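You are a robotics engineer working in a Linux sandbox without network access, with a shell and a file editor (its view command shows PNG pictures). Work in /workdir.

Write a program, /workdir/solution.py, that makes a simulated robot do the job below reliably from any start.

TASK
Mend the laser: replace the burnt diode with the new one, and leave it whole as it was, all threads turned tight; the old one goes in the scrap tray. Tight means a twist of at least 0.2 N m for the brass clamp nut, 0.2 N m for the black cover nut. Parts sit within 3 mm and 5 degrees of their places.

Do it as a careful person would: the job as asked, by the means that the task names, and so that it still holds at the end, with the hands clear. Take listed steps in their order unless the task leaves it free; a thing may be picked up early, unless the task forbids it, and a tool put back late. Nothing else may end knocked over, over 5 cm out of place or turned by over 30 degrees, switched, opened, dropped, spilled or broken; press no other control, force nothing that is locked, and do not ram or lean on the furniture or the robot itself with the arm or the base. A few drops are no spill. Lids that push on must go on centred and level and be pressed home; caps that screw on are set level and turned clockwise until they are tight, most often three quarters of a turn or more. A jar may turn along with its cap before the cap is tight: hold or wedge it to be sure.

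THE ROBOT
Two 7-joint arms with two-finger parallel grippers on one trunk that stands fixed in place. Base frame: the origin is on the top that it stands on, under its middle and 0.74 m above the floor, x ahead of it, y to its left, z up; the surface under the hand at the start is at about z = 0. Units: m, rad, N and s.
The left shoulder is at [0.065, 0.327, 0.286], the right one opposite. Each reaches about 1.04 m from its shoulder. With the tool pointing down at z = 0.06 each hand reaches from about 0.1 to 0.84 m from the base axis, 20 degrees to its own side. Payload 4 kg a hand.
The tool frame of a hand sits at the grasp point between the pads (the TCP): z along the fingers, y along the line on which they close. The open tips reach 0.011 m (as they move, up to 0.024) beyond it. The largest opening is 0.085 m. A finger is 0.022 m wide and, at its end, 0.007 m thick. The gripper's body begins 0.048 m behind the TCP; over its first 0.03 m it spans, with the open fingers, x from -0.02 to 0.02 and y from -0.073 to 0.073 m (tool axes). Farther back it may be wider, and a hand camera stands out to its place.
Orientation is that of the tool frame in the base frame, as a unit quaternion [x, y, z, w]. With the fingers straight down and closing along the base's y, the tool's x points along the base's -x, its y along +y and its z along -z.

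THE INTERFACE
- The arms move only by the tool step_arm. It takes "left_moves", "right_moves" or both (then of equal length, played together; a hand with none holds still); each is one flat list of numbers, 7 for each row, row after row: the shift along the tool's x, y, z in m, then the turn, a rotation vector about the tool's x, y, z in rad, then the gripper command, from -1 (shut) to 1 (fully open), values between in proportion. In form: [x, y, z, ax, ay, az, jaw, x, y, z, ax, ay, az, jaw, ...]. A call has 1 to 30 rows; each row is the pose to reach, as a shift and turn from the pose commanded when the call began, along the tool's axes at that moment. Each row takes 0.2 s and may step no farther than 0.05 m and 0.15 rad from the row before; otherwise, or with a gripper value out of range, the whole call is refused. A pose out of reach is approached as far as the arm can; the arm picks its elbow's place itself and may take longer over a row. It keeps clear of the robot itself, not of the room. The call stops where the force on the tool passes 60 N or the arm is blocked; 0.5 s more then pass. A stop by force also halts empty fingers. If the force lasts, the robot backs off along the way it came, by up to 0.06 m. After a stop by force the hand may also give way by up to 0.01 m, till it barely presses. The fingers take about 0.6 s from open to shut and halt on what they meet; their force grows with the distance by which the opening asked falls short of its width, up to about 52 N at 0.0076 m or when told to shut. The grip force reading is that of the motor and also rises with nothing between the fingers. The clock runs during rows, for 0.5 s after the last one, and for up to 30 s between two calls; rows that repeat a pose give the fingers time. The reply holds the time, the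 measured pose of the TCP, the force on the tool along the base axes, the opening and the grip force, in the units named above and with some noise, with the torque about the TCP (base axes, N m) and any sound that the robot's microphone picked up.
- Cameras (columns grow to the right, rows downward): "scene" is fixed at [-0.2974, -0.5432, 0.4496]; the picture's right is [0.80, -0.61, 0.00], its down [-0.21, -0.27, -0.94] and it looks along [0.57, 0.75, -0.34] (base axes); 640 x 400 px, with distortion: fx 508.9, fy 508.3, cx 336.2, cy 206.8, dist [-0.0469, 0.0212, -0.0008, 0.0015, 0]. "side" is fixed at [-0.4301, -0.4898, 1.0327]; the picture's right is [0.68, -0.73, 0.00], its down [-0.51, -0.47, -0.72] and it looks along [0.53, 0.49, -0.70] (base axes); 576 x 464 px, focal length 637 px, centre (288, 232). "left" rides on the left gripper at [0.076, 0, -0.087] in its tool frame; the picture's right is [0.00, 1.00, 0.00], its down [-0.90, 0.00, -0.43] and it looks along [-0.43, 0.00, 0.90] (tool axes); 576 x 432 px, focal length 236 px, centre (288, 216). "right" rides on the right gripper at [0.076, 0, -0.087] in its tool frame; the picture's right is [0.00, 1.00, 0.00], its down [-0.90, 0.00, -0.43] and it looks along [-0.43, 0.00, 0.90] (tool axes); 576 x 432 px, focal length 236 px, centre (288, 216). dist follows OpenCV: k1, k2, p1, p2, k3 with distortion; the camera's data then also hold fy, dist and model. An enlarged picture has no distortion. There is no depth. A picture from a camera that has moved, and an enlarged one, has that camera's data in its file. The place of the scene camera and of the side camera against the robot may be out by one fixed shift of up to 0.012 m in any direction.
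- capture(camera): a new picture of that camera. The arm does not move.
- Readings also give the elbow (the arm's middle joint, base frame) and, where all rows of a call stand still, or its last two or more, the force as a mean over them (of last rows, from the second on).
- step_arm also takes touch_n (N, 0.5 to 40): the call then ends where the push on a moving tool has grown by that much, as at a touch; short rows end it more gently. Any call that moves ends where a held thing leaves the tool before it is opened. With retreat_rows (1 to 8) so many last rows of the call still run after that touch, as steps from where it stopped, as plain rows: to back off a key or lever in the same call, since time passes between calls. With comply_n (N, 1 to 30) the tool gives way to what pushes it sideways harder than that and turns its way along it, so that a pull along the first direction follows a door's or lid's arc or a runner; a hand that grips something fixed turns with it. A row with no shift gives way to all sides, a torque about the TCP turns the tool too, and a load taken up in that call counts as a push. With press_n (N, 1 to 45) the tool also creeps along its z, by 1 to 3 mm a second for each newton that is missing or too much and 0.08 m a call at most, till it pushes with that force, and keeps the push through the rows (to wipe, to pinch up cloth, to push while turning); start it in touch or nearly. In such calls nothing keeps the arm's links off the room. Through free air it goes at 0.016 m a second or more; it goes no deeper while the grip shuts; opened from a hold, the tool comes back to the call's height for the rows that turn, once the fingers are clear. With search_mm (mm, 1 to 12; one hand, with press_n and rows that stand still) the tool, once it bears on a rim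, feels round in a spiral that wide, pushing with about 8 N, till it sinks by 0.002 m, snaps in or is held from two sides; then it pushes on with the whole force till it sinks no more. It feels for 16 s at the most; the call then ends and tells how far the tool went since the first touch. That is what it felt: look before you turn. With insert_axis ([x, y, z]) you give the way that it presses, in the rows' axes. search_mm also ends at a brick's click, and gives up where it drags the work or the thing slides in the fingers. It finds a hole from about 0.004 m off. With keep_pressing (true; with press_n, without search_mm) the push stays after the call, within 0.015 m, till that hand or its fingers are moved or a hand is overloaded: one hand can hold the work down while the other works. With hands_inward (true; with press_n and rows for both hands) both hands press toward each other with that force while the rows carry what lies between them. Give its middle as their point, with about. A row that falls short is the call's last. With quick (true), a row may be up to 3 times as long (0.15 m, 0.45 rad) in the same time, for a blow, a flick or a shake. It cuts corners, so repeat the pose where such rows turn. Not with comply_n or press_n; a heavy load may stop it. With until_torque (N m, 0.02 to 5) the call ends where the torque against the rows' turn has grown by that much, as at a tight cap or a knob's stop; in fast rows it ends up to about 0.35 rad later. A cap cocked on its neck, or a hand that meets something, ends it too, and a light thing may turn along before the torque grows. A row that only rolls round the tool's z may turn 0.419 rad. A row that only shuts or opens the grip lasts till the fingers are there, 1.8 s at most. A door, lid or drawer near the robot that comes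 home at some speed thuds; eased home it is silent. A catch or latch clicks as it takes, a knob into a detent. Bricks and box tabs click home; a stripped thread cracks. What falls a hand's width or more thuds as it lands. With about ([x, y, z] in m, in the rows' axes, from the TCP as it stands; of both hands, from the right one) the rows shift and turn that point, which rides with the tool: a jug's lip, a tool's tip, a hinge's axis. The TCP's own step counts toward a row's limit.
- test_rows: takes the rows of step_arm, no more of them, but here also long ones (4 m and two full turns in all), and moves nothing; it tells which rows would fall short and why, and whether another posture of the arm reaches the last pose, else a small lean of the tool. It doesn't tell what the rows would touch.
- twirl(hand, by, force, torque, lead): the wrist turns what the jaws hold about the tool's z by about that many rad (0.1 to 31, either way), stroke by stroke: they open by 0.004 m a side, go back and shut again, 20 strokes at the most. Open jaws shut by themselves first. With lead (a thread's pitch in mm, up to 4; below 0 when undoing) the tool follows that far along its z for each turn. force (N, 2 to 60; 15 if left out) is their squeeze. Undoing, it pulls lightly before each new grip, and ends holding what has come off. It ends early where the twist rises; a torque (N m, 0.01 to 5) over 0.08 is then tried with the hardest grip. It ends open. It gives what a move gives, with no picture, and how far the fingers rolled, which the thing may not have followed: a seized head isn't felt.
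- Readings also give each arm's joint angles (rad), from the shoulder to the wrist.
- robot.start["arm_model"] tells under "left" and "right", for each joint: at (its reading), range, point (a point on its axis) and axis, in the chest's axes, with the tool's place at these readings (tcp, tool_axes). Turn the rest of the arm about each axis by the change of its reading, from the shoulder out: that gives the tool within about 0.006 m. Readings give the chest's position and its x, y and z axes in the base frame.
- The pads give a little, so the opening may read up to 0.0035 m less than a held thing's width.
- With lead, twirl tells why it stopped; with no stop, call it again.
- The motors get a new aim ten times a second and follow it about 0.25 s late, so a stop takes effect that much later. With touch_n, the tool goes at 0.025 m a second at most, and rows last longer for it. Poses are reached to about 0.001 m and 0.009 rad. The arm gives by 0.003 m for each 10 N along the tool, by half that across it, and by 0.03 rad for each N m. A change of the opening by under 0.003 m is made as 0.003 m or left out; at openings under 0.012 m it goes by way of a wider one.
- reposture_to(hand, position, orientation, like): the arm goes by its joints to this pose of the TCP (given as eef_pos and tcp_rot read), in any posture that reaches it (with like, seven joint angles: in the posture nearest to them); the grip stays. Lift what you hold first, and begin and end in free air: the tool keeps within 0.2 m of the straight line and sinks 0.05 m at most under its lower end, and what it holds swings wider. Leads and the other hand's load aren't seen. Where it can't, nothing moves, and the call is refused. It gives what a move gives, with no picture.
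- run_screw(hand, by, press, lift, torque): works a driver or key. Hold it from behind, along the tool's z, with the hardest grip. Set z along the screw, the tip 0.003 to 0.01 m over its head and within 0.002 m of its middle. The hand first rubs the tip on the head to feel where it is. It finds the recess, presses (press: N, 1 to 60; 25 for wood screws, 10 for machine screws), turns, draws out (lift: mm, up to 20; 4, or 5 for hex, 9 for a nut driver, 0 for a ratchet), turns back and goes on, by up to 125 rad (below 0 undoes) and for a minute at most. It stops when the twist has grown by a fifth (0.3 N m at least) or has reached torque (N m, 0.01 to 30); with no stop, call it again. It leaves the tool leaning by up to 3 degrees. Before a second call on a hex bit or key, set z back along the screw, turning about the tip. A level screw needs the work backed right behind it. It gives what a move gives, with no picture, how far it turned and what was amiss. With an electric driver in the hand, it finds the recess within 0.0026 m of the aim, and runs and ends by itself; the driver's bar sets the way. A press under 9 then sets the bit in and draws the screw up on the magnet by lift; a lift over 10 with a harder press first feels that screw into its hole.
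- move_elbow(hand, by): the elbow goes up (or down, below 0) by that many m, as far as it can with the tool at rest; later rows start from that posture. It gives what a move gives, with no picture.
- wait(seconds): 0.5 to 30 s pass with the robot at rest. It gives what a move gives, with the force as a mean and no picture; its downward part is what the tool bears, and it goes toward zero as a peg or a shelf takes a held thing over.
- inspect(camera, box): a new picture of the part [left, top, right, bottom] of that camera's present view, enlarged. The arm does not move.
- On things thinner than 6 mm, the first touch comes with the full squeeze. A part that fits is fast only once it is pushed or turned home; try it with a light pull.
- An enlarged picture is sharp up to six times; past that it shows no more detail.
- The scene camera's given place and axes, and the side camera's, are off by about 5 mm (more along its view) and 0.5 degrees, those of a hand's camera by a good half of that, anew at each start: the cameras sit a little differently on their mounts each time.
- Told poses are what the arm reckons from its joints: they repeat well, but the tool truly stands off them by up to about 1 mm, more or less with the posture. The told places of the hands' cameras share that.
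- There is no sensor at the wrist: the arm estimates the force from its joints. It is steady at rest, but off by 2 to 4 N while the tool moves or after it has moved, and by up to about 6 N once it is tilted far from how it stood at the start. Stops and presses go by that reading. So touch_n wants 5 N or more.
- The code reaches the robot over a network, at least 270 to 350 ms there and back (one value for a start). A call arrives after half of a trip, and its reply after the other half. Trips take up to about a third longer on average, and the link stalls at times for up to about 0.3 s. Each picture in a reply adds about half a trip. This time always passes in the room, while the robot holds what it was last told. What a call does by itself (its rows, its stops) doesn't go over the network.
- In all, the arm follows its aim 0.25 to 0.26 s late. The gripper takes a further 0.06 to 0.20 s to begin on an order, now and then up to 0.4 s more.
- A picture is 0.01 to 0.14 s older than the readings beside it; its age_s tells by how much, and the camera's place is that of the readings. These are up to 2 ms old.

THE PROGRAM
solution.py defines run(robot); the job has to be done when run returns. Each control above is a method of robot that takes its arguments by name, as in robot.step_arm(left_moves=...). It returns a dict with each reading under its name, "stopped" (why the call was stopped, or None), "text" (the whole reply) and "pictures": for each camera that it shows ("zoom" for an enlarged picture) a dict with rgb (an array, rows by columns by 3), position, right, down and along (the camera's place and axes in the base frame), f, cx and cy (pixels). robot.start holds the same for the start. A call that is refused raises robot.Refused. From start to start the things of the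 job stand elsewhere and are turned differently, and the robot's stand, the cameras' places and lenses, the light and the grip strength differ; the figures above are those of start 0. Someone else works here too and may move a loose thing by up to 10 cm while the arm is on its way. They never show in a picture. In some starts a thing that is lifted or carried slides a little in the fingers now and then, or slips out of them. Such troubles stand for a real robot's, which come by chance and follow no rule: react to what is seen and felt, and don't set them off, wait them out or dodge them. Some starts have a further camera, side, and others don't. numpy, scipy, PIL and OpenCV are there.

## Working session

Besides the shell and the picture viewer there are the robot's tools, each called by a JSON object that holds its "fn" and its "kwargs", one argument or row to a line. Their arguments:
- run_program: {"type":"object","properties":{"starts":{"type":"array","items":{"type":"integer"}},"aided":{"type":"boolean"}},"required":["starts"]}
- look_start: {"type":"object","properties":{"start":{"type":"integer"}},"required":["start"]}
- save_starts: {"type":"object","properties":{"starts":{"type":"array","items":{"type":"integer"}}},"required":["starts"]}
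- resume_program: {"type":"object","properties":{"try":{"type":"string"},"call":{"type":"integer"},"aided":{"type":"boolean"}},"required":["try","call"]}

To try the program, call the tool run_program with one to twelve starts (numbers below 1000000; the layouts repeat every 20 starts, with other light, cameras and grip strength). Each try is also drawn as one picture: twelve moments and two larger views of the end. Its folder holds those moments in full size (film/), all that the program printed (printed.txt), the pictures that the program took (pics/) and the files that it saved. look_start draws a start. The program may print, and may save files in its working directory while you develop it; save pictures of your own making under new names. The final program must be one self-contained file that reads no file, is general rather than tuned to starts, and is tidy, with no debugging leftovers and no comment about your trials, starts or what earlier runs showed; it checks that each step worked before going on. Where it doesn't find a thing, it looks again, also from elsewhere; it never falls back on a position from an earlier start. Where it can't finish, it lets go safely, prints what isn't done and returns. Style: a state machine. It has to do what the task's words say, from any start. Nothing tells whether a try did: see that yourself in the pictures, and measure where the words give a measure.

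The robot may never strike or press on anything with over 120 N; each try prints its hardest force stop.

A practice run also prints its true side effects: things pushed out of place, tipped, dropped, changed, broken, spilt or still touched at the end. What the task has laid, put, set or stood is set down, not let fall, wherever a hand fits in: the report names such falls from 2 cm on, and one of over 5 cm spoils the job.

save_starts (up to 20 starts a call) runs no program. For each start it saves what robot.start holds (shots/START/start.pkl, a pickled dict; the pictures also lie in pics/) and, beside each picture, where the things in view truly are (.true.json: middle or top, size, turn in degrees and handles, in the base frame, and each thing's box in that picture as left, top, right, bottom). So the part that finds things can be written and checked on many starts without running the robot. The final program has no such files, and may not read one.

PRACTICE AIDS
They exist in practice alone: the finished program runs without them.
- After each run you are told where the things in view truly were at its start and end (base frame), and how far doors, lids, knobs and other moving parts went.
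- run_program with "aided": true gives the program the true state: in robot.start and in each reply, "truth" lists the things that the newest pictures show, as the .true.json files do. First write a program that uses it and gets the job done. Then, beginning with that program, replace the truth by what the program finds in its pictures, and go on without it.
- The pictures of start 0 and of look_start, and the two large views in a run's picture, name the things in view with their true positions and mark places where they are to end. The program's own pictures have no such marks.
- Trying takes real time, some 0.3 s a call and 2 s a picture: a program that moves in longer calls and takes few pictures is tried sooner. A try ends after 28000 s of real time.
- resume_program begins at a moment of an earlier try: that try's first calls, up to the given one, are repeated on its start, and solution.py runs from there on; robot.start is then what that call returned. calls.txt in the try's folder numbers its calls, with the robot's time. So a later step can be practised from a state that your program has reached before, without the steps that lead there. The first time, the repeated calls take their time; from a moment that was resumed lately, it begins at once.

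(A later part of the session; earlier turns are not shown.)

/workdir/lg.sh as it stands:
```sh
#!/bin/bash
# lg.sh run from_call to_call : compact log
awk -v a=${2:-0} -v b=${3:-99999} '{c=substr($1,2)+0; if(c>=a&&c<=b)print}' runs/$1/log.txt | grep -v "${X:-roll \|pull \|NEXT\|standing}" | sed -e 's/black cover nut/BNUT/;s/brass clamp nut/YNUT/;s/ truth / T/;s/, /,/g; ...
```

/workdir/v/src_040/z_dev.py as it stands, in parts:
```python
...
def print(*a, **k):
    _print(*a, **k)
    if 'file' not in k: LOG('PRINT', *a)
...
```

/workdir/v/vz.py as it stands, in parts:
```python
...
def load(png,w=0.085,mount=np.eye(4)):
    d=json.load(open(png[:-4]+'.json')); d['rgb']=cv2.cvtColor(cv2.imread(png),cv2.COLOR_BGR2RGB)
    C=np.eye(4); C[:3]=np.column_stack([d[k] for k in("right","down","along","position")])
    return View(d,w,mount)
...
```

```bash
cd /workdir; for r in 028_start16 029_start12 031_start47 038_start21 041_start422; do echo == $r; ./lg.sh $r | grep -B3 -A7 "heat shield is not in the fingers\|red cover is not in the fingers" | cut -c1-175 | head -12; done; cat v/slips.py; python3 v/slips.py 031 032 033 034 035 036 037 038 039 041 | tail -60
```

```text
== 028_start16
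[623 1211] PARK heat shield (310.9,69.5,121.7|y-105.0 t179.8) w 0.0191
[628 1222]   held#114 heat shield change(0.1,-0.1,-6.3|t0.0) vs nominal(0.0,-0.2,-6.2|t0.0) [0.98] w 0.0191
[630 1225]     stop row 6 the held thing left the tool; the commanded pose is no [0.4548,-0.46,0.1066] w 0.0 [0.0,0.7,4.9] [0.02,-0.09,-0.03]
[630 1225] PRINT park: the heat shield is not in the fingers
[632 1228] FIND heat shield (455.1,-460.0,165.8|y-105.0 t179.9) w 0.0
[636 1231]   locate#[116] heat shield (455.5,-459.0,-0.8|y-0.4 t0.2) up [0. 0. 1.] mid [ 455.3 -459.1   40.7] max 0.97 0.3s T[0.455,-0.459,0.042] -90.0 0
[643 1247]   locate#[117,118] heat shield (455.0,-458.8,0.4|y-0.4 t0.4) up [-0.01  0.    1.  ] mid [ 455.3 -459.    41.9] max 0.9 0.7s T[0.455,-0.459,0.042] -90.0 0
[643 1247] GRASP heat shield (454.9,-459.0,159.4|y-10.1 t179.9) w 0.0
[644 1247]   grip (455.5,-458.8,90.5|y-105.5 t180.0) lean -0 w 0.0196 o 0.0320 mountable True put 0.00 0.3s
[649 1263]   see#119 heat shield (455.3,-459.0,0.3|y-0.5 t0.2)  [0.97] T[0.455,-0.459,0.042] -90.0 0
[653 1269] LIFT heat shield (455.4,-459.1,90.6|y-105.7 t180.0) w 0.0191
== 029_start12
[498 1017]   see#138 red cover (309.5,170.7,14.0|t0.2) off(-0.4,-0.2,-0.0|y-0.1 t0.2) [1.0] T[0.31,0.17,0.07] -90.0 0
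[502 1023] LIFT red cover (310.1,170.6,130.2|y-90.0 t179.8) w 0.0141
[503 1025]     stop row 5 the held thing left the tool; the commanded pose is no [0.3095,0.1711,0.1487] w 0.0 [0.4,-1.4,1.0] [0.19,0.13,-0.06]
[503 1025] PRINT lift: the red cover is not in the fingers
[505 1027] FIND red cover (308.8,170.6,165.1|y-90.0 t179.8) w 0.0
[510 1030]   locate#[140] red cover None [309.6    219.0947  69.5   ] max 0.48 0.2s T[0.309,0.169,0.07] -90.0 0
[510 1030]   locate#[141] red cover (308.9,138.4,13.2|y-0.4 t1.1) up [ 0.   -0.02  1.  ] mid [308.8 139.5  68.7] max 0.57 0.2s T[0.309,0.169,0.07] -90.0 0
[516 1039]   locate#[142,143] red cover (308.7,156.6,14.0|y-0.3 t0.3) up [-0.01 -0.    1.  ] mid [309.  156.6  69.5] max 0.8 0.6s T[0.309,0.169,0.07] -90.0 0
[516 1039] GRASP red cover (309.2,139.9,199.9|y-10.3 t179.6) w 0.0
[517 1039]   grip (309.3,156.9,130.0|y-90.0 t180.0) lean -0 w 0.014 o 0.0300 mountable True put 0.00 0.2s
[521 1047]   see#144 red cover (309.1,170.0,14.0|y-0.3 t0.2) off(-0.6,-0.8,0.0|y-0.3 t0.2) [0.99] T[0.309,0.169,0.07] -90.0 0
== 031_start47
[249 456] LIFT red cover (210.1,220.3,129.8|y-90.0 t179.8) w 0.0139
[250 458] PARK red cover (209.9,220.5,149.0|y-89.9 t179.8) w 0.0139
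[253 467]     stop row 7 the held thing left the tool; the commanded pose is no [0.325,-0.2793,0.1567] w 0.0 [0.7,-1.4,0.5] [0.06,0.12,0.22]
[253 467] PRINT park: the red cover is not in the fingers
[254 468]     stop row 1 the held thing left the tool; the commanded pose is no [0.325,-0.2793,0.1566] w 0.0 [0.6,-1.5,0.5] [0.07,0.1,0.2]
[255 469] FIND red cover (325.0,-279.1,164.7|y-89.8 t179.4) w 0.0
[262 471]   locate#[28] red cover (325.5,-281.7,-0.1|y-1.5 t0.6) up [ 0.   -0.01  1.  ] mid [ 325.4 -281.2   55.4] max 1.0 0.1s T[0.325,-0.28,0.056] -91.0 0
[268 481]   locate#[32,33] red cover (325.2,-280.7,0.2|y-1.5 t0.4) up [ 0.   -0.01  1.  ] mid [ 325.2 -280.3   55.7] max 1.0 0.3s T[0.325,-0.28,0.056] -91.0 0
[268 481] GRASP red cover (325.6,-281.6,186.3|y-9.8 t179.7) w 0.0
[269 481]   grip (325.3,-280.3,116.0|y-91.5 t180.0) lean -0 w 0.014 o 0.0300 mountable True put 0.00 0.1s
[273 488]   see#34 red cover (324.9,-280.4,-0.2|y-1.5 t0.2)  [1.0] T[0.325,-0.28,0.056] -91.0 0
== 038_start21
[724 1183] LIFT red cover (434.7,-330.0,116.1|y-90.5 t179.6) w 0.0141
[725 1185] FIT red cover (435.1,-329.7,135.6|y-90.5 t179.5) w 0.0141
[726 1187]     stop row 5 the held thing left the tool; the commanded pose is no [0.4271,-0.3297,0.2512] w 0.0 [-2.5,-2.0,-0.4] [0.19,-0.27,0.33]
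[726 1187] PRINT fit: the red cover is not in the fingers
[728 1189] FIND red cover (427.2,-329.8,251.2|y-90.4 t179.8) w 0.0
[735 1191]   locate#[63] red cover (422.1,-328.5,-0.4|y-14.0 t0.3) up [ 0.   -0.01  1.  ] mid [ 422.2 -328.2   55.1] max 1.0 0.1s T[0.422,-0.328,0.056] -104.0 0
[741 1200]   locate#[67,68] red cover (422.3,-327.9,0.2|y-14.0 t0.1) up [0. 0. 1.] mid [ 422.2 -328.    55.7] max 1.0 0.3s T[0.422,-0.328,0.056] -104.0 0
[741 1200] GRASP red cover (422.2,-328.5,186.3|y-10.2 t179.6) w 0.0
[742 1200]   grip (422.4,-327.9,116.0|y-104.0 t180.0) lean -0 w 0.014 o 0.0300 mountable True put 0.00 0.1s
[746 1208]   see#69 red cover (422.1,-328.0,-0.1|y-14.0 t0.1)  [0.98] T[0.422,-0.328,0.056] -104.0 0
[751 1215] LIFT red cover (422.2,-327.9,115.8|y-104.0 t179.9) w 0.0141
== 041_start422
[738 1262] LIFT red cover (324.8,-280.5,116.0|y-90.2 t179.8) w 0.0139
[739 1264] FIT red cover (324.0,-279.7,135.4|y-90.2 t179.8) w 0.0139
[740 1266]     stop row 7 the held thing left the tool; the commanded pose is no [0.3088,-0.2113,0.2512] w 0.0 [-1.8,1.0,1.4] [-0.14,-0.15,0.08]
[740 1266] PRINT fit: the red cover is not in the fingers
[742 1268] FIND red cover (308.8,-211.2,251.2|y-90.2 t179.6) w 0.0
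[749 1270]   locate#[75] red cover (367.2,-276.1,-0.4|y-11.0 t0.3) up [-0. -0.  1.] mid [ 367.4 -275.9   55.1] max 0.99 0.1s T[0.368,-0.274,0.056] -101.0 0
[755 1281]   locate#[79,80] red cover (366.9,-275.9,-0.4|y-10.9 t0.5) up [-0.01 -0.    1.  ] mid [ 367.3 -275.8   55.1] max 1.0 0.3s T[0.368,-0.274,0.056] -101.0 0
[755 1281] GRASP red cover (366.8,-276.2,186.0|y-10.1 t179.7) w 0.0
[756 1281]   grip (367.6,-275.7,116.0|y-100.9 t180.0) lean -0 w 0.014 o 0.0300 mountable True put 0.00 0.1s
[760 1288]   see#81 red cover (367.5,-275.9,-0.4|y-10.8 t0.1)  [0.97] T[0.368,-0.274,0.056] -101.0 0
[765 1296] LIFT red cover (367.3,-276.0,116.3|y-100.8 t179.7) w 0.0139
import re,glob,sys
for r in sorted(sum((glob.glob(f'runs/{a}_start*') for a in sys.argv[1:]),[])):
    L=open(r+'/log.txt').read().split('\n'); st=None
    las=[l for l in L if '  laser ' in l]
    lx=re.search(r'laser \(([-\d.]+),([-\d.]+)',las[0]).groups() if las else None
    for i,l in enumerate(L):
        m=re.match(r'\[\d+ \d+\] ([A-Z]{3,}) (.*) at (\(.*?\|)',l)
        if m and m.group(1)!='PRINT': st=m.groups()
        if 'held thing left' in l and 'PRINT' not in l:
            pos=re.search(r'\[([-\d., ]+)\] w',l)
            if not pos: continue
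            nxt=[k for k in L[i:] if re.search(r'locate#\[\d+, \d+\]',k) and 'None' not in k.split('max')[0]][:1]
            print(r[5:],lx,st[0],st[1],st[2],re.search(r'row \d+',l).group(0),pos.group(1),'->',re.search(r'\(.*?\)',nxt[0]).group(0) if nxt else None)
031_start40 ('208.9', '120.0') FIT heat shield (479.9,-399.9,107.7| row 3 0.4801, -0.3993, 0.1895 -> (461.7,-391.6,0.4|y10.1 t0.3)
031_start43 ('159.5', '169.8') FIT new diode (149.4,-68.1,49.2| row 23 0.1666, 0.0779, 0.1642 -> (164.2,69.2,21.7|y84.3 t0.1)
031_start43 ('159.5', '169.8') FIT clamp bar (299.6,-151.7,55.4| row 1 0.2993, -0.1521, 0.0619 -> (304.6,-153.8,0.0|y-101.1 t1.3)
031_start45 ('259.6', '119.8') PARK red cover (259.7,120.0,148.9| row 5 0.2615, 0.1056, 0.2516 -> (259.4,119.2,14.1|y0.0 t0.2)
031_start45 ('259.6', '119.8') PARK new diode (490.6,-190.4,34.0| row 2 0.4897, -0.1899, 0.0765 -> (491.6,-196.4,8.8|y-0.6 t0.4)
031_start47 ('210.2', '220.1') PARK red cover (209.9,220.5,149.0| row 7 0.325, -0.2793, 0.1567 -> (325.2,-280.7,0.2|y-1.5 t0.4)
031_start47 ('210.2', '220.1') PARK red cover (209.9,220.5,149.0| row 1 0.325, -0.2793, 0.1566 -> (325.2,-280.7,0.2|y-1.5 t0.4)
031_start47 ('210.2', '220.1') PARK heat shield (210.8,220.0,121.4| row 4 0.2108, 0.2196, 0.2132 -> (209.1,218.1,14.0|y-0.1 t0.4)
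031_start47 ('210.2', '220.1') LIFT brass clamp nut (199.0,236.3,97.5| row 9 0.1991, 0.2365, 0.1311 -> (199.2,236.5,64.9|y-0.0 t1.9)
031_start47 ('210.2', '220.1') FIT heat shield (529.9,-300.1,107.4| row 4 0.5307, -0.3006, 0.2116 -> (547.9,-304.8,-0.1|y34.1 t0.4)
031_start50 ('259.3', '119.9') FIT heat shield (475.3,-400.2,107.4| row 4 0.4748, -0.4002, 0.2203 -> (506.3,-409.4,0.1|y40.0 t0.3)
031_start59 ('260.0', '170.2') PARK black cover nut (261.0,102.0,160.9| row 22 0.3275, -0.1502, 0.1642 -> (290.9,-149.7,0.7|y-0.0 t1.0)
031_start59 ('260.0', '170.2') SCRAP burnt diode (278.0,180.8,83.3| row 5 0.2791, 0.1633, 0.1642 -> (277.8,186.4,41.6|y-0.2 t1.1)
031_start59 ('260.0', '170.2') FIT red cover (325.5,-330.8,134.8| row 5 0.324, -0.314, 0.2508 -> (369.8,-318.4,-0.3|y-21.9 t0.2)Traceback (most recent call last):
  File "/workdir/v/slips.py", line 3, in <module>
    L=open(r+'/log.txt').read().split('\n'); st=None
      ~~~~^^^^^^^^^^^^^^
FileNotFoundError: [Errno 2] No such file or directory: 'runs/032_start1100/log.txt'
```

```bash
cd /workdir; ls runs | cut -c1-3 | sort | uniq -c | tr '\n' ' '; echo; python3 v/slips.py 033 034 035 036 037 038 039 041 | cut -c1-170; grep -h "shield\|cover is" runs/*/printed.txt | grep -v "not done" | sort | uniq -c
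```

```text
      1 002       1 003       1 004       1 005       1 006       1 007       1 008       1 009       1 010       1 011       1 012       1 013       1 014       1 015       1 016       1 017       1 018       3 019      12 020       1 021       1 022       4 023       1 024      12 025       2 026       6 027       4 028       6 029      12 030      12 031      12 032      12 033       2 035      12 038      12 039       1 040      12 041 
033_start202 ('215.0', '219.3') GRASP black cover nut (209.3,147.7,194.3| row 3 0.2146, 0.1499, 0.1572 -> (209.2,148.1,104.4|y0.0 t1.3)
033_start202 ('215.0', '219.3') GRASP black cover nut (208.5,147.3,194.6| row 3 0.2129, 0.1521, 0.1579 -> (209.2,148.1,104.5|y0.0 t1.7)
033_start217 ('260.3', '220.9') LIFT black cover nut (260.7,153.3,142.8| row 5 0.2605, 0.1529, 0.1616 -> (260.4,152.5,107.8|y154.0 t0.5)
033_start219 ('259.8', '170.5') LIFT burnt diode (278.2,181.4,62.8| row 5 0.2789, 0.1819, 0.081 -> (277.5,186.4,40.8|y-0.1 t1.0)
033_start219 ('259.8', '170.5') FIT new diode (249.9,-57.4,49.0| row 9 0.2589, 0.0082, 0.1633 -> (272.7,-5.6,26.2|y71.9 t91.8)
033_start219 ('259.8', '170.5') FIT new diode (588.1,-105.7,68.7| row 16 0.2781, 0.1817, 0.0879 -> (278.5,186.6,41.2|y0.2 t1.4)
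038_start21 ('210.2', '170.3') FIT red cover (435.1,-329.7,135.6| row 5 0.4271, -0.3297, 0.2512 -> (422.3,-327.9,0.2|y-14.0 t0.1)
038_start219 ('259.9', '170.4') FIT new diode (250.4,-57.5,49.3| row 15 0.2773, 0.1816, 0.0949 -> (277.8,186.8,41.9|y0.9 t2.0)
038_start59 ('259.9', '170.2') PARK black cover nut (259.8,101.9,161.5| row 23 0.3366, -0.2005, 0.1637 -> (291.4,-203.7,0.8|y0.0 t1.2)
039_start409 ('309.9', '170.3') FIT heat shield (554.6,-344.6,108.3| row 12 0.3103, 0.1698, 0.1729 -> (309.5,167.3,28.3|y5.3 t0.6)
041_start410 ('260.2', '120.3') PARK heat shield (261.2,119.9,121.0| row 6 0.2632, 0.0693, 0.2254 -> None
041_start422 ('210.6', '219.0') FIT clamp bar (375.8,-107.0,55.3| row 1 0.3753, -0.107, 0.0618 -> (376.3,-112.0,-1.2|y-90.3 t3.4)
041_start422 ('210.6', '219.0') FIT red cover (324.0,-279.7,135.4| row 7 0.3088, -0.2113, 0.2512 -> (366.9,-275.9,-0.4|y-10.9 t0.5)
041_start434 ('260.2', '119.9') PARK brass clamp nut (249.1,135.8,118.5| row 14 0.29, -0.0335, 0.1634 -> (337.0,-45.4,15.2|y-99.5 t179.1)
041_start438 ('309.5', '169.7') SCRAP burnt diode (327.2,180.5,83.0| row 24 0.2006, -0.0465, 0.1647 -> (198.0,-40.5,7.6|y95.4 t1.5)
      2      {'name': 'copper heat shield', 'centre': [0.21, 0.12, 0.056], 'size': [0.109, 0.097, 0.083], 'yaw': -90.0, 'tilt': 0, 'foot_top_z': [0.014, 0.097]}
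      1      {'name': 'copper heat shield', 'centre': [0.211, 0.12, 0.056], 'size': [0.109, 0.097, 0.083], 'yaw': -89.0, 'tilt': 0, 'foot_top_z': [0.014, 0.097]}
      1      {'name': 'copper heat shield', 'centre': [0.43, -0.42, 0.042], 'size': [0.109, 0.097, 0.083], 'yaw': -90.0, 'tilt': 0, 'foot_top_z': [0.0, 0.083]}
      5 GAVE UP heat shield
     30 find: the heat shield is nowhere to be seen
     10 find: the red cover is nowhere to be seen
      1 fit: something is in the way of the heat shield
      2 fit: the red cover is not in the fingers
      1 grasp: the heat shield has moved
      4 grasp: the heat shield is no longer there
      1 grasp: the heat shield is not in the fingers
      1 lift: the red cover is not in the fingers
      2 park: the heat shield is not in the fingers
      1 park: the red cover is not in the fingers
```

```bash
cd /workdir; for r in 412 433 441 403; do echo == $r; ./lg.sh 041_start$r | grep -B5 -A3 "no longer there" | grep "see#\|locate\|PRINT" | cut -c1-175; done; echo; ./lg.sh 041_start403 | grep -B16 -A40 "does not go home" | cut -c1-175; echo;  ./lg.sh 041_start409 | grep -B5 -A5 "grasp: the black"
```

```text
== 412
[428 824]   see#45 clamp bar (365.9,-161.6,0.3|y-89.8 t0.8)  [0.93] T[0.367,-0.165,0.005] -180.0 0
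[433 830]   see#46 clamp bar None guess (365.8,-161.7,0.0|y-89.8 t0.0)  [0.02,0.01,0.02,0.01] T[0.319,-0.214,0.005] 171.0 0
[433 830] PRINT grasp: the clamp bar is no longer there
[443 837]   locate#[48] clamp bar (318.8,-214.1,-6.4|y-98.3 t8.4) up [0.04 0.14 0.99] mid [ 317.8 -216.8   -1.9] max 0.92 1.5s T[0.319,-0.214,0.005] 171.0 0
[449 851]   locate#[53,54] clamp bar (318.6,-210.9,1.8|y-99.1 t3.8) up [-0.   -0.07  1.  ] mid [ 318.4 -213.9    6.3] max 0.91 3.8s T[0.319,-0.214,0.005] 171.0 0
== 433
[436 799]   see#47 clamp bar (330.3,23.2,-0.7|y-89.7 t0.0)  [0.77] T[0.33,0.02,0.005] 180.0 0
[441 804]   see#48 clamp bar None guess (330.1,23.4,0.0|y-90.2 t0.0)  [0.01,0.01,0.01,0.01] T[0.307,0.093,0.005] 178.0 0
[441 804] PRINT grasp: the clamp bar is no longer there
[451 811]   locate#[50] clamp bar (308.3,96.1,-3.9|y-92.0 t8.6) up [0.02 0.15 0.99] mid [307.5  93.2   0.7] max 0.83 1.3s 
[457 823]   locate#[55,56] clamp bar (307.2,96.5,-0.3|y-92.6 t2.0) up [ 0.01 -0.03  1.  ] mid [307.3  93.5   4.2] max 0.87 3.7s T[0.307,0.093,0.005] 178.0 0
== 441
[482 889]   see#57 clamp bar (546.3,-56.1,0.2|y-90.2 t0.0)  [0.97] T[0.546,-0.06,0.005] 180.0 0
[487 895]   see#58 clamp bar None guess (546.2,-56.2,0.0|y-90.3 t0.0)  [0.04,0.05,0.04,0.06] T[0.53,0.016,0.005] 169.0 0
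[487 895] PRINT grasp: the clamp bar is no longer there
[497 902]   locate#[60] clamp bar (527.6,20.4,-3.5|y-101.1 t21.1) up [ 0.   -0.36  0.93] mid [528.6  17.2   0.7] max 0.97 1.4s 
[504 922]   locate#[65,66] clamp bar (530.6,19.6,-0.4|y-101.0 t1.4) up [-0.01 -0.02  1.  ] mid [530.2  16.6   4.1] max 0.93 4.3s T[0.53,0.016,0.005] 169.0 0
== 403
[484 843]   see#40 new diode (147.6,-70.1,6.8|y143.7 t0.5)  [0.91] T[0.147,-0.071,0.008] 54.0 0
[489 849]   see#41 new diode None guess (147.4,-70.4,7.9|y143.7 t0.0)  [0.06,0.04,0.05,0.04] T[0.097,-0.087,0.008] 22.0 48
[489 849] PRINT grasp: the new diode is no longer there
[500 863]   locate#[43] new diode (96.2,-87.3,6.9|y112.4 t0.5) up [ 0.   -0.01  1.  ] mid [ 96.2 -87.3   6.9] max 0.82 1.4s T[0.097,-0.087,0.008] 22.0 48
[507 879]   locate#[48,49] new diode (96.7,-86.5,7.9|y112.6 t1.7) up [ 0.02 -0.02  1.  ] mid [ 96.7 -86.5   7.9] max 0.85 3.2s T[0.097,-0.087,0.008] 22.0 48

[551 951]   see#55 clamp bar (495.7,-55.3,-0.4|y-89.7 t0.1)  [0.97] T[0.495,-0.059,0.005] -179.0 0
[556 958] LIFT clamp bar (495.7,-44.8,25.9|y-89.6 t180.0) w 0.0151
[557 961] FIT clamp bar (495.6,-45.3,55.2|y-89.7 t179.9) w 0.0151
[560 969]   held#56 clamp bar change(-0.0,0.1,0.8|t0.8) vs nominal(0.4,0.1,0.9|t0.7) [0.98] w 0.0151
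[563 974]   held#57 clamp bar change(-0.0,-0.0,-0.0|t0.9) vs nominal(0.4,0.1,0.9|t0.7) [0.95] w 0.0151
[580 992]   sink 6.6 lateral [-0.2  1. ] [-2.4,3.4,1.5] aim(-0.0,-0.0,0.0|t0.8) is(-0.2,1.0,6.6|y0.4 t0.6)
[582 994]   held#58 clamp bar change(0.0,0.0,-0.1|t0.8) vs nominal(0.4,0.1,0.8|y-0.1 t0.8) [0.94] w 0.0151
[602 1016]   sink 6.1 lateral [-0.3  0.1] [-2.5,0.8,1.7] aim(-0.0,1.4,0.0|t0.9) is(-0.3,1.5,6.1|y0.4 t0.6)
[604 1018]   held#59 clamp bar change(0.1,-0.0,0.2|t1.4) vs nominal(0.5,0.1,1.0|t1.1) [0.94] w 0.0151
[622 1037]   sink 5.9 lateral [-0.1  0.2] [2.6,2.5,2.5] aim(-1.4,-0.0,-0.0|t1.5) is(-1.6,0.3,5.9|y-0.2 t1.1)
[624 1039]   held#60 clamp bar change(-0.0,0.0,-0.3|t1.5) vs nominal(0.5,0.1,0.8|t1.0) [0.94] w 0.0151
[640 1057]   sink 6.2 lateral [-0.2  0.5] [-1.9,2.8,0.9] aim(0.0,0.0,-0.0|t1.4) is(-0.3,0.7,6.3|t1.1)
[642 1058]   held#61 clamp bar change(0.0,-0.0,0.0|t1.6) vs nominal(0.5,0.1,0.8|t1.3) [0.96] w 0.0151
[650 1067]   sink 18.6 lateral [0.2 0.4] [0.0,-0.4,3.3] aim(1.4,0.0,0.0|t1.7) is(1.6,0.5,18.6|y-0.1 t1.2)
[652 1069]   held#62 clamp bar change(-0.0,-0.0,-0.1|t1.8) vs nominal(0.5,0.1,0.7|t1.4) [0.95] w 0.0151
[662 1080]   sink 18.6 lateral [0.4 0.2] [0.0,2.3,4.0] aim(0.0,-1.4,0.0|t1.8) is(0.4,-1.2,18.6|y-0.2 t1.3)
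[663 1081] PRINT fit: the clamp bar does not go home
[664 1082] PARK clamp bar (138.5,183.3,100.2|y-0.3 t179.5) w 0.0151
[669 1093]   held#63 clamp bar change(0.0,0.0,0.1|y0.1 t1.7) vs nominal(0.5,0.1,0.8|y0.1 t1.1) [0.96] w 0.0151
[676 1102]   sink 0.2 lateral [0.1 0.3] [-0.4,0.2,2.9] 
[678 1105]   set_down (495.0,-65.0,0.0|y-90.0 t0.0) True sure True tool (494.9,-51.0,60.3|y-90.2 t179.9) place (495.0,-61.7,0.5|y-90.1 t1.1) q [0.871,0.808,0.508,1.588,-0
[678 1105] FIND clamp bar (494.9,-51.0,60.3|y-90.2 t179.9) w 0.0232
[681 1108]   see#64 clamp bar (494.9,-62.5,-0.3|y-90.2 t1.1)  [0.93] T[0.494,-0.066,0.005] 180.0 0
[681 1108] GRASP clamp bar (494.6,-64.9,160.4|y-90.2 t179.8) w 0.0232
[682 1108]   grip (495.0,-52.4,26.0|y-90.2 t180.0) lean -0 w 0.0157 o 0.0230 mountable True put 0.00 0.1s
[686 1113]   see#65 clamp bar (495.0,-62.1,-0.3|y-90.1 t0.1)  [0.98] T[0.494,-0.066,0.005] 180.0 0
[690 1120] LIFT clamp bar (495.2,-51.8,26.1|y-90.2 t180.0) w 0.0157
[691 1122] FIT clamp bar (495.0,-52.2,54.9|y-90.2 t179.9) w 0.0157
[694 1130]   held#66 clamp bar change(-0.0,0.1,0.8|t0.5) vs nominal(0.1,0.1,0.7|t0.4) [0.98] w 0.0157
[697 1135]   held#67 clamp bar change(0.0,0.0,-0.0|y-0.1 t0.0) vs nominal(0.2,0.1,0.7|t0.4) [0.93] w 0.0157
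[706 1145]   sink 17.3 lateral [-0.3  0.6] [-2.5,2.5,1.1] aim(0.0,-0.0,-0.0|t0.0) is(-0.4,0.5,17.3|t0.0)
[708 1146]   held#68 clamp bar change(0.0,-0.0,-0.1|t0.0) vs nominal(0.2,0.1,0.6|t0.0) [0.94] w 0.0157
[724 1164]   sink 6.2 lateral [-0.6  0.2] [-2.2,-0.4,3.9] aim(-0.0,1.4,0.0|t0.0) is(-0.6,1.8,6.2|y-0.1 t0.0)
[726 1166]   held#69 clamp bar change(0.1,-0.0,0.1|t0.0) vs nominal(0.2,0.0,0.7|t0.0) [0.93] w 0.0157
[746 1187]   sink 1.1 lateral [-0.1  0.6] [0.5,3.3,3.5] aim(-1.4,-0.0,0.0|t0.0) is(-1.4,0.7,1.2|y-0.2 t0.0)
[748 1190] CHECK clamp bar (137.4,185.0,111.2|y-0.2 t179.6) w 0.0232
[749 1190]   see#70 clamp bar (148.6,185.7,49.3|y-0.4 t0.0) off(-0.6,0.8,-0.7|y-0.2 t0.0) [0.97] T[0.152,0.186,0.054] -90.0 1
[749 1190] FIND YNUT (137.4,185.0,111.2|y-0.2 t179.6) w 0.0232
[752 1196]   see#71 YNUT (249.7,15.0,-1.5|y-89.9 t0.8)  [0.97] T[0.249,0.015,0.008] -42.0 0
[752 1196] GRASP YNUT (250.1,14.2,159.6|y-89.9 t179.9) w 0.0232
[753 1196]   grip (249.6,15.2,28.5|y-90.0 t180.0) lean -0 w 0.0256 o 0.0350 mountable True put 0.00 0.1s
[757 1202]   see#72 YNUT (249.3,15.8,-0.0|y-89.9 t0.4)  [0.94] T[0.249,0.015,0.008] -42.0 0
[762 1209] LIFT YNUT (249.1,15.5,28.4|y-89.8 t179.5) w 0.0252
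[763 1211] FIT YNUT (249.3,15.8,48.9|y-89.8 t179.5) w 0.0252
[765 1214]   held#73 YNUT change(-0.1,0.1,-0.1|t0.9) vs nominal(-0.3,0.1,-0.2|t0.9) [0.98] w 0.0252
[768 1219]   held#74 YNUT change(-0.0,0.0,0.0|t1.1) vs nominal(-0.3,0.1,-0.1|t1.0) [0.98] w 0.0252
[778 1230]   sink -0.3 lateral [-0.7  0.7] [-3.5,0.5,3.0] aim(-0.0,-0.0,6.0|y-99.9 t1.0) is(-0.7,0.8,5.8|y-99.9 t0.8)
[778 1230] TIGHTEN YNUT (149.0,186.7,93.4|y-100.0 t179.5) w 0.0252
[828 1351]     stop row 17 the torque grew by the amount asked; the commanded po [0.1504,0.1861,0.0866] w 0.0252 [0.6,-1.2,0.0] [0.05,0.01,0.05]
[836 1363]   steady 0.215
[866 1395]   steady 0.148
[866 1395]   TURN_TIGHT 0.519
[867 1397] CHECK YNUT (150.7,186.5,121.9|y-14.6 t180.0) w 0.0347
[868 1397]   see#75 YNUT None guess (149.7,185.1,58.0|y-14.0 t0.1)  [0.93,0.19,0.85,0.2] T[0.149,0.186,0.066] -138.0 0
[874 1404]   locate#[76,77] YNUT (149.9,184.8,57.0|t1.3) up [-0.02  0.01  1.  ] mid [150.1 184.7  64.5] max 0.98 2.0s T[0.149,0.186,0.066] -138.0 0
[874 1404] FIND heat shield (149.6,184.8,160.2|y75.8 t179.8) w 0.0347
[878 1416]   see#78 heat shield (384.8,-145.9,-0.5|y15.5 t1.1)  [0.98] T[0.384,-0.144,0.042] -74.0 0
```

```bash
cd /workdir; cat v/sv.py; python3 v/sv.py 041_start410 25 29 33 34 35 41 77 78; python3 - <<'E'
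import pickle
d=pickle.load(open('/workdir/runs/041_start410/views/033.pkl','rb'))
for t in d['truth']: print(t)
E
```

```text
# sv.py run n n n ... : montage of saved views with model overlay
exec(open('/workdir/v/vz.py').read())
def lv(run,n):
    d=pickle.load(open(f'/workdir/runs/{run}/views/{n:03d}.pkl','rb')); p=d['pic']; p['rgb']=cv2.imdecode(d['jpg'],1)
    C=camera_of(p); v=View(p,np.ones(3,np.float32),C@d['mount'],d.get('tool',C@inverse(CAMERA)),d['opening']); v.opening=d['opening']; v.told=C
    return v,d
if __name__=='__main__' and sys.argv[0].endswith('sv.py'):
    ims=[];labs=[];P=make_parts(); run=None
    for a in sys.argv[1:]:
        if 'start' in a: run=a; continue
        v,d=lv(run,int(a)); E=[]
        if d['part'] and os.environ.get('OV'):
            p=P[d['part'][0]]; T=v.tool@d['held'] if d['held'] is not None else d['places'][d['part'][0]]
            E=[placed(p.edges,T,v)]
        ims.append(draw(v,E,mask=False)); labs.append(f"{run[-3:]} #{a} {d['state']}")
    c=min(len(ims),4 if len(ims)>6 or len(ims)==4 else 3); w=int(os.environ.get('W',440))
    mont(ims,'/workdir/v/a.jpg',c,w,w*3//4,labs)
{'name': 'diode', 'centre': [0.378, -0.024, 0.008], 'size': [0.05, 0.016, 0.016], 'yaw': -179.0, 'tilt': 0, 'foot_top_z': [0.0, 0.016]}
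{'name': 'copper heat shield', 'centre': [0.401, 0.174, 0.042], 'size': [0.109, 0.097, 0.083], 'yaw': -97.0, 'tilt': 155, 'foot_top_z': [-0.016, 0.1]}
{'name': 'red laser cover', 'centre': [0.325, -0.379, 0.056], 'size': [0.17, 0.116, 0.111], 'yaw': -90.0, 'tilt': 0, 'foot_top_z': [0.0, 0.111]}
{'name': 'black cover nut', 'centre': [0.445, -0.3, 0.008], 'size': [0.026, 0.026, 0.015], 'yaw': -45.0, 'tilt': 0, 'foot_top_z': [0.0, 0.015]}
{'name': 'black cover nut', 'centre': [0.394, -0.252, 0.008], 'size': [0.026, 0.026, 0.015], 'yaw': -45.0, 'tilt': 0, 'foot_top_z': [0.0, 0.015]}
{'name': 'scrap tray', 'top': [0.195, -0.09, 0.004], 'size': [0.098, 0.078], 'yaw': -26.0}
{'name': 'laser leaflet', 'centre': [0.55, 0.112, 0.133], 'size': [0.42, 0.193, 0.265], 'yaw': -89.0, 'tilt': 0, 'foot_top_z': [0.0, 0.265]}
{'name': 'diode keeper', 'centre': [0.35, -0.115, 0.01], 'size': [0.08, 0.1, 0.02], 'yaw': -90.0, 'tilt': 0, 'foot_top_z': [0.0, 0.02]}
{'name': 'scrap tray', 'centre': [0.195, -0.09, 0.013], 'size': [0.11, 0.09, 0.025], 'yaw': 154.0, 'tilt': 0, 'foot_top_z': [0.0, 0.025]}
```

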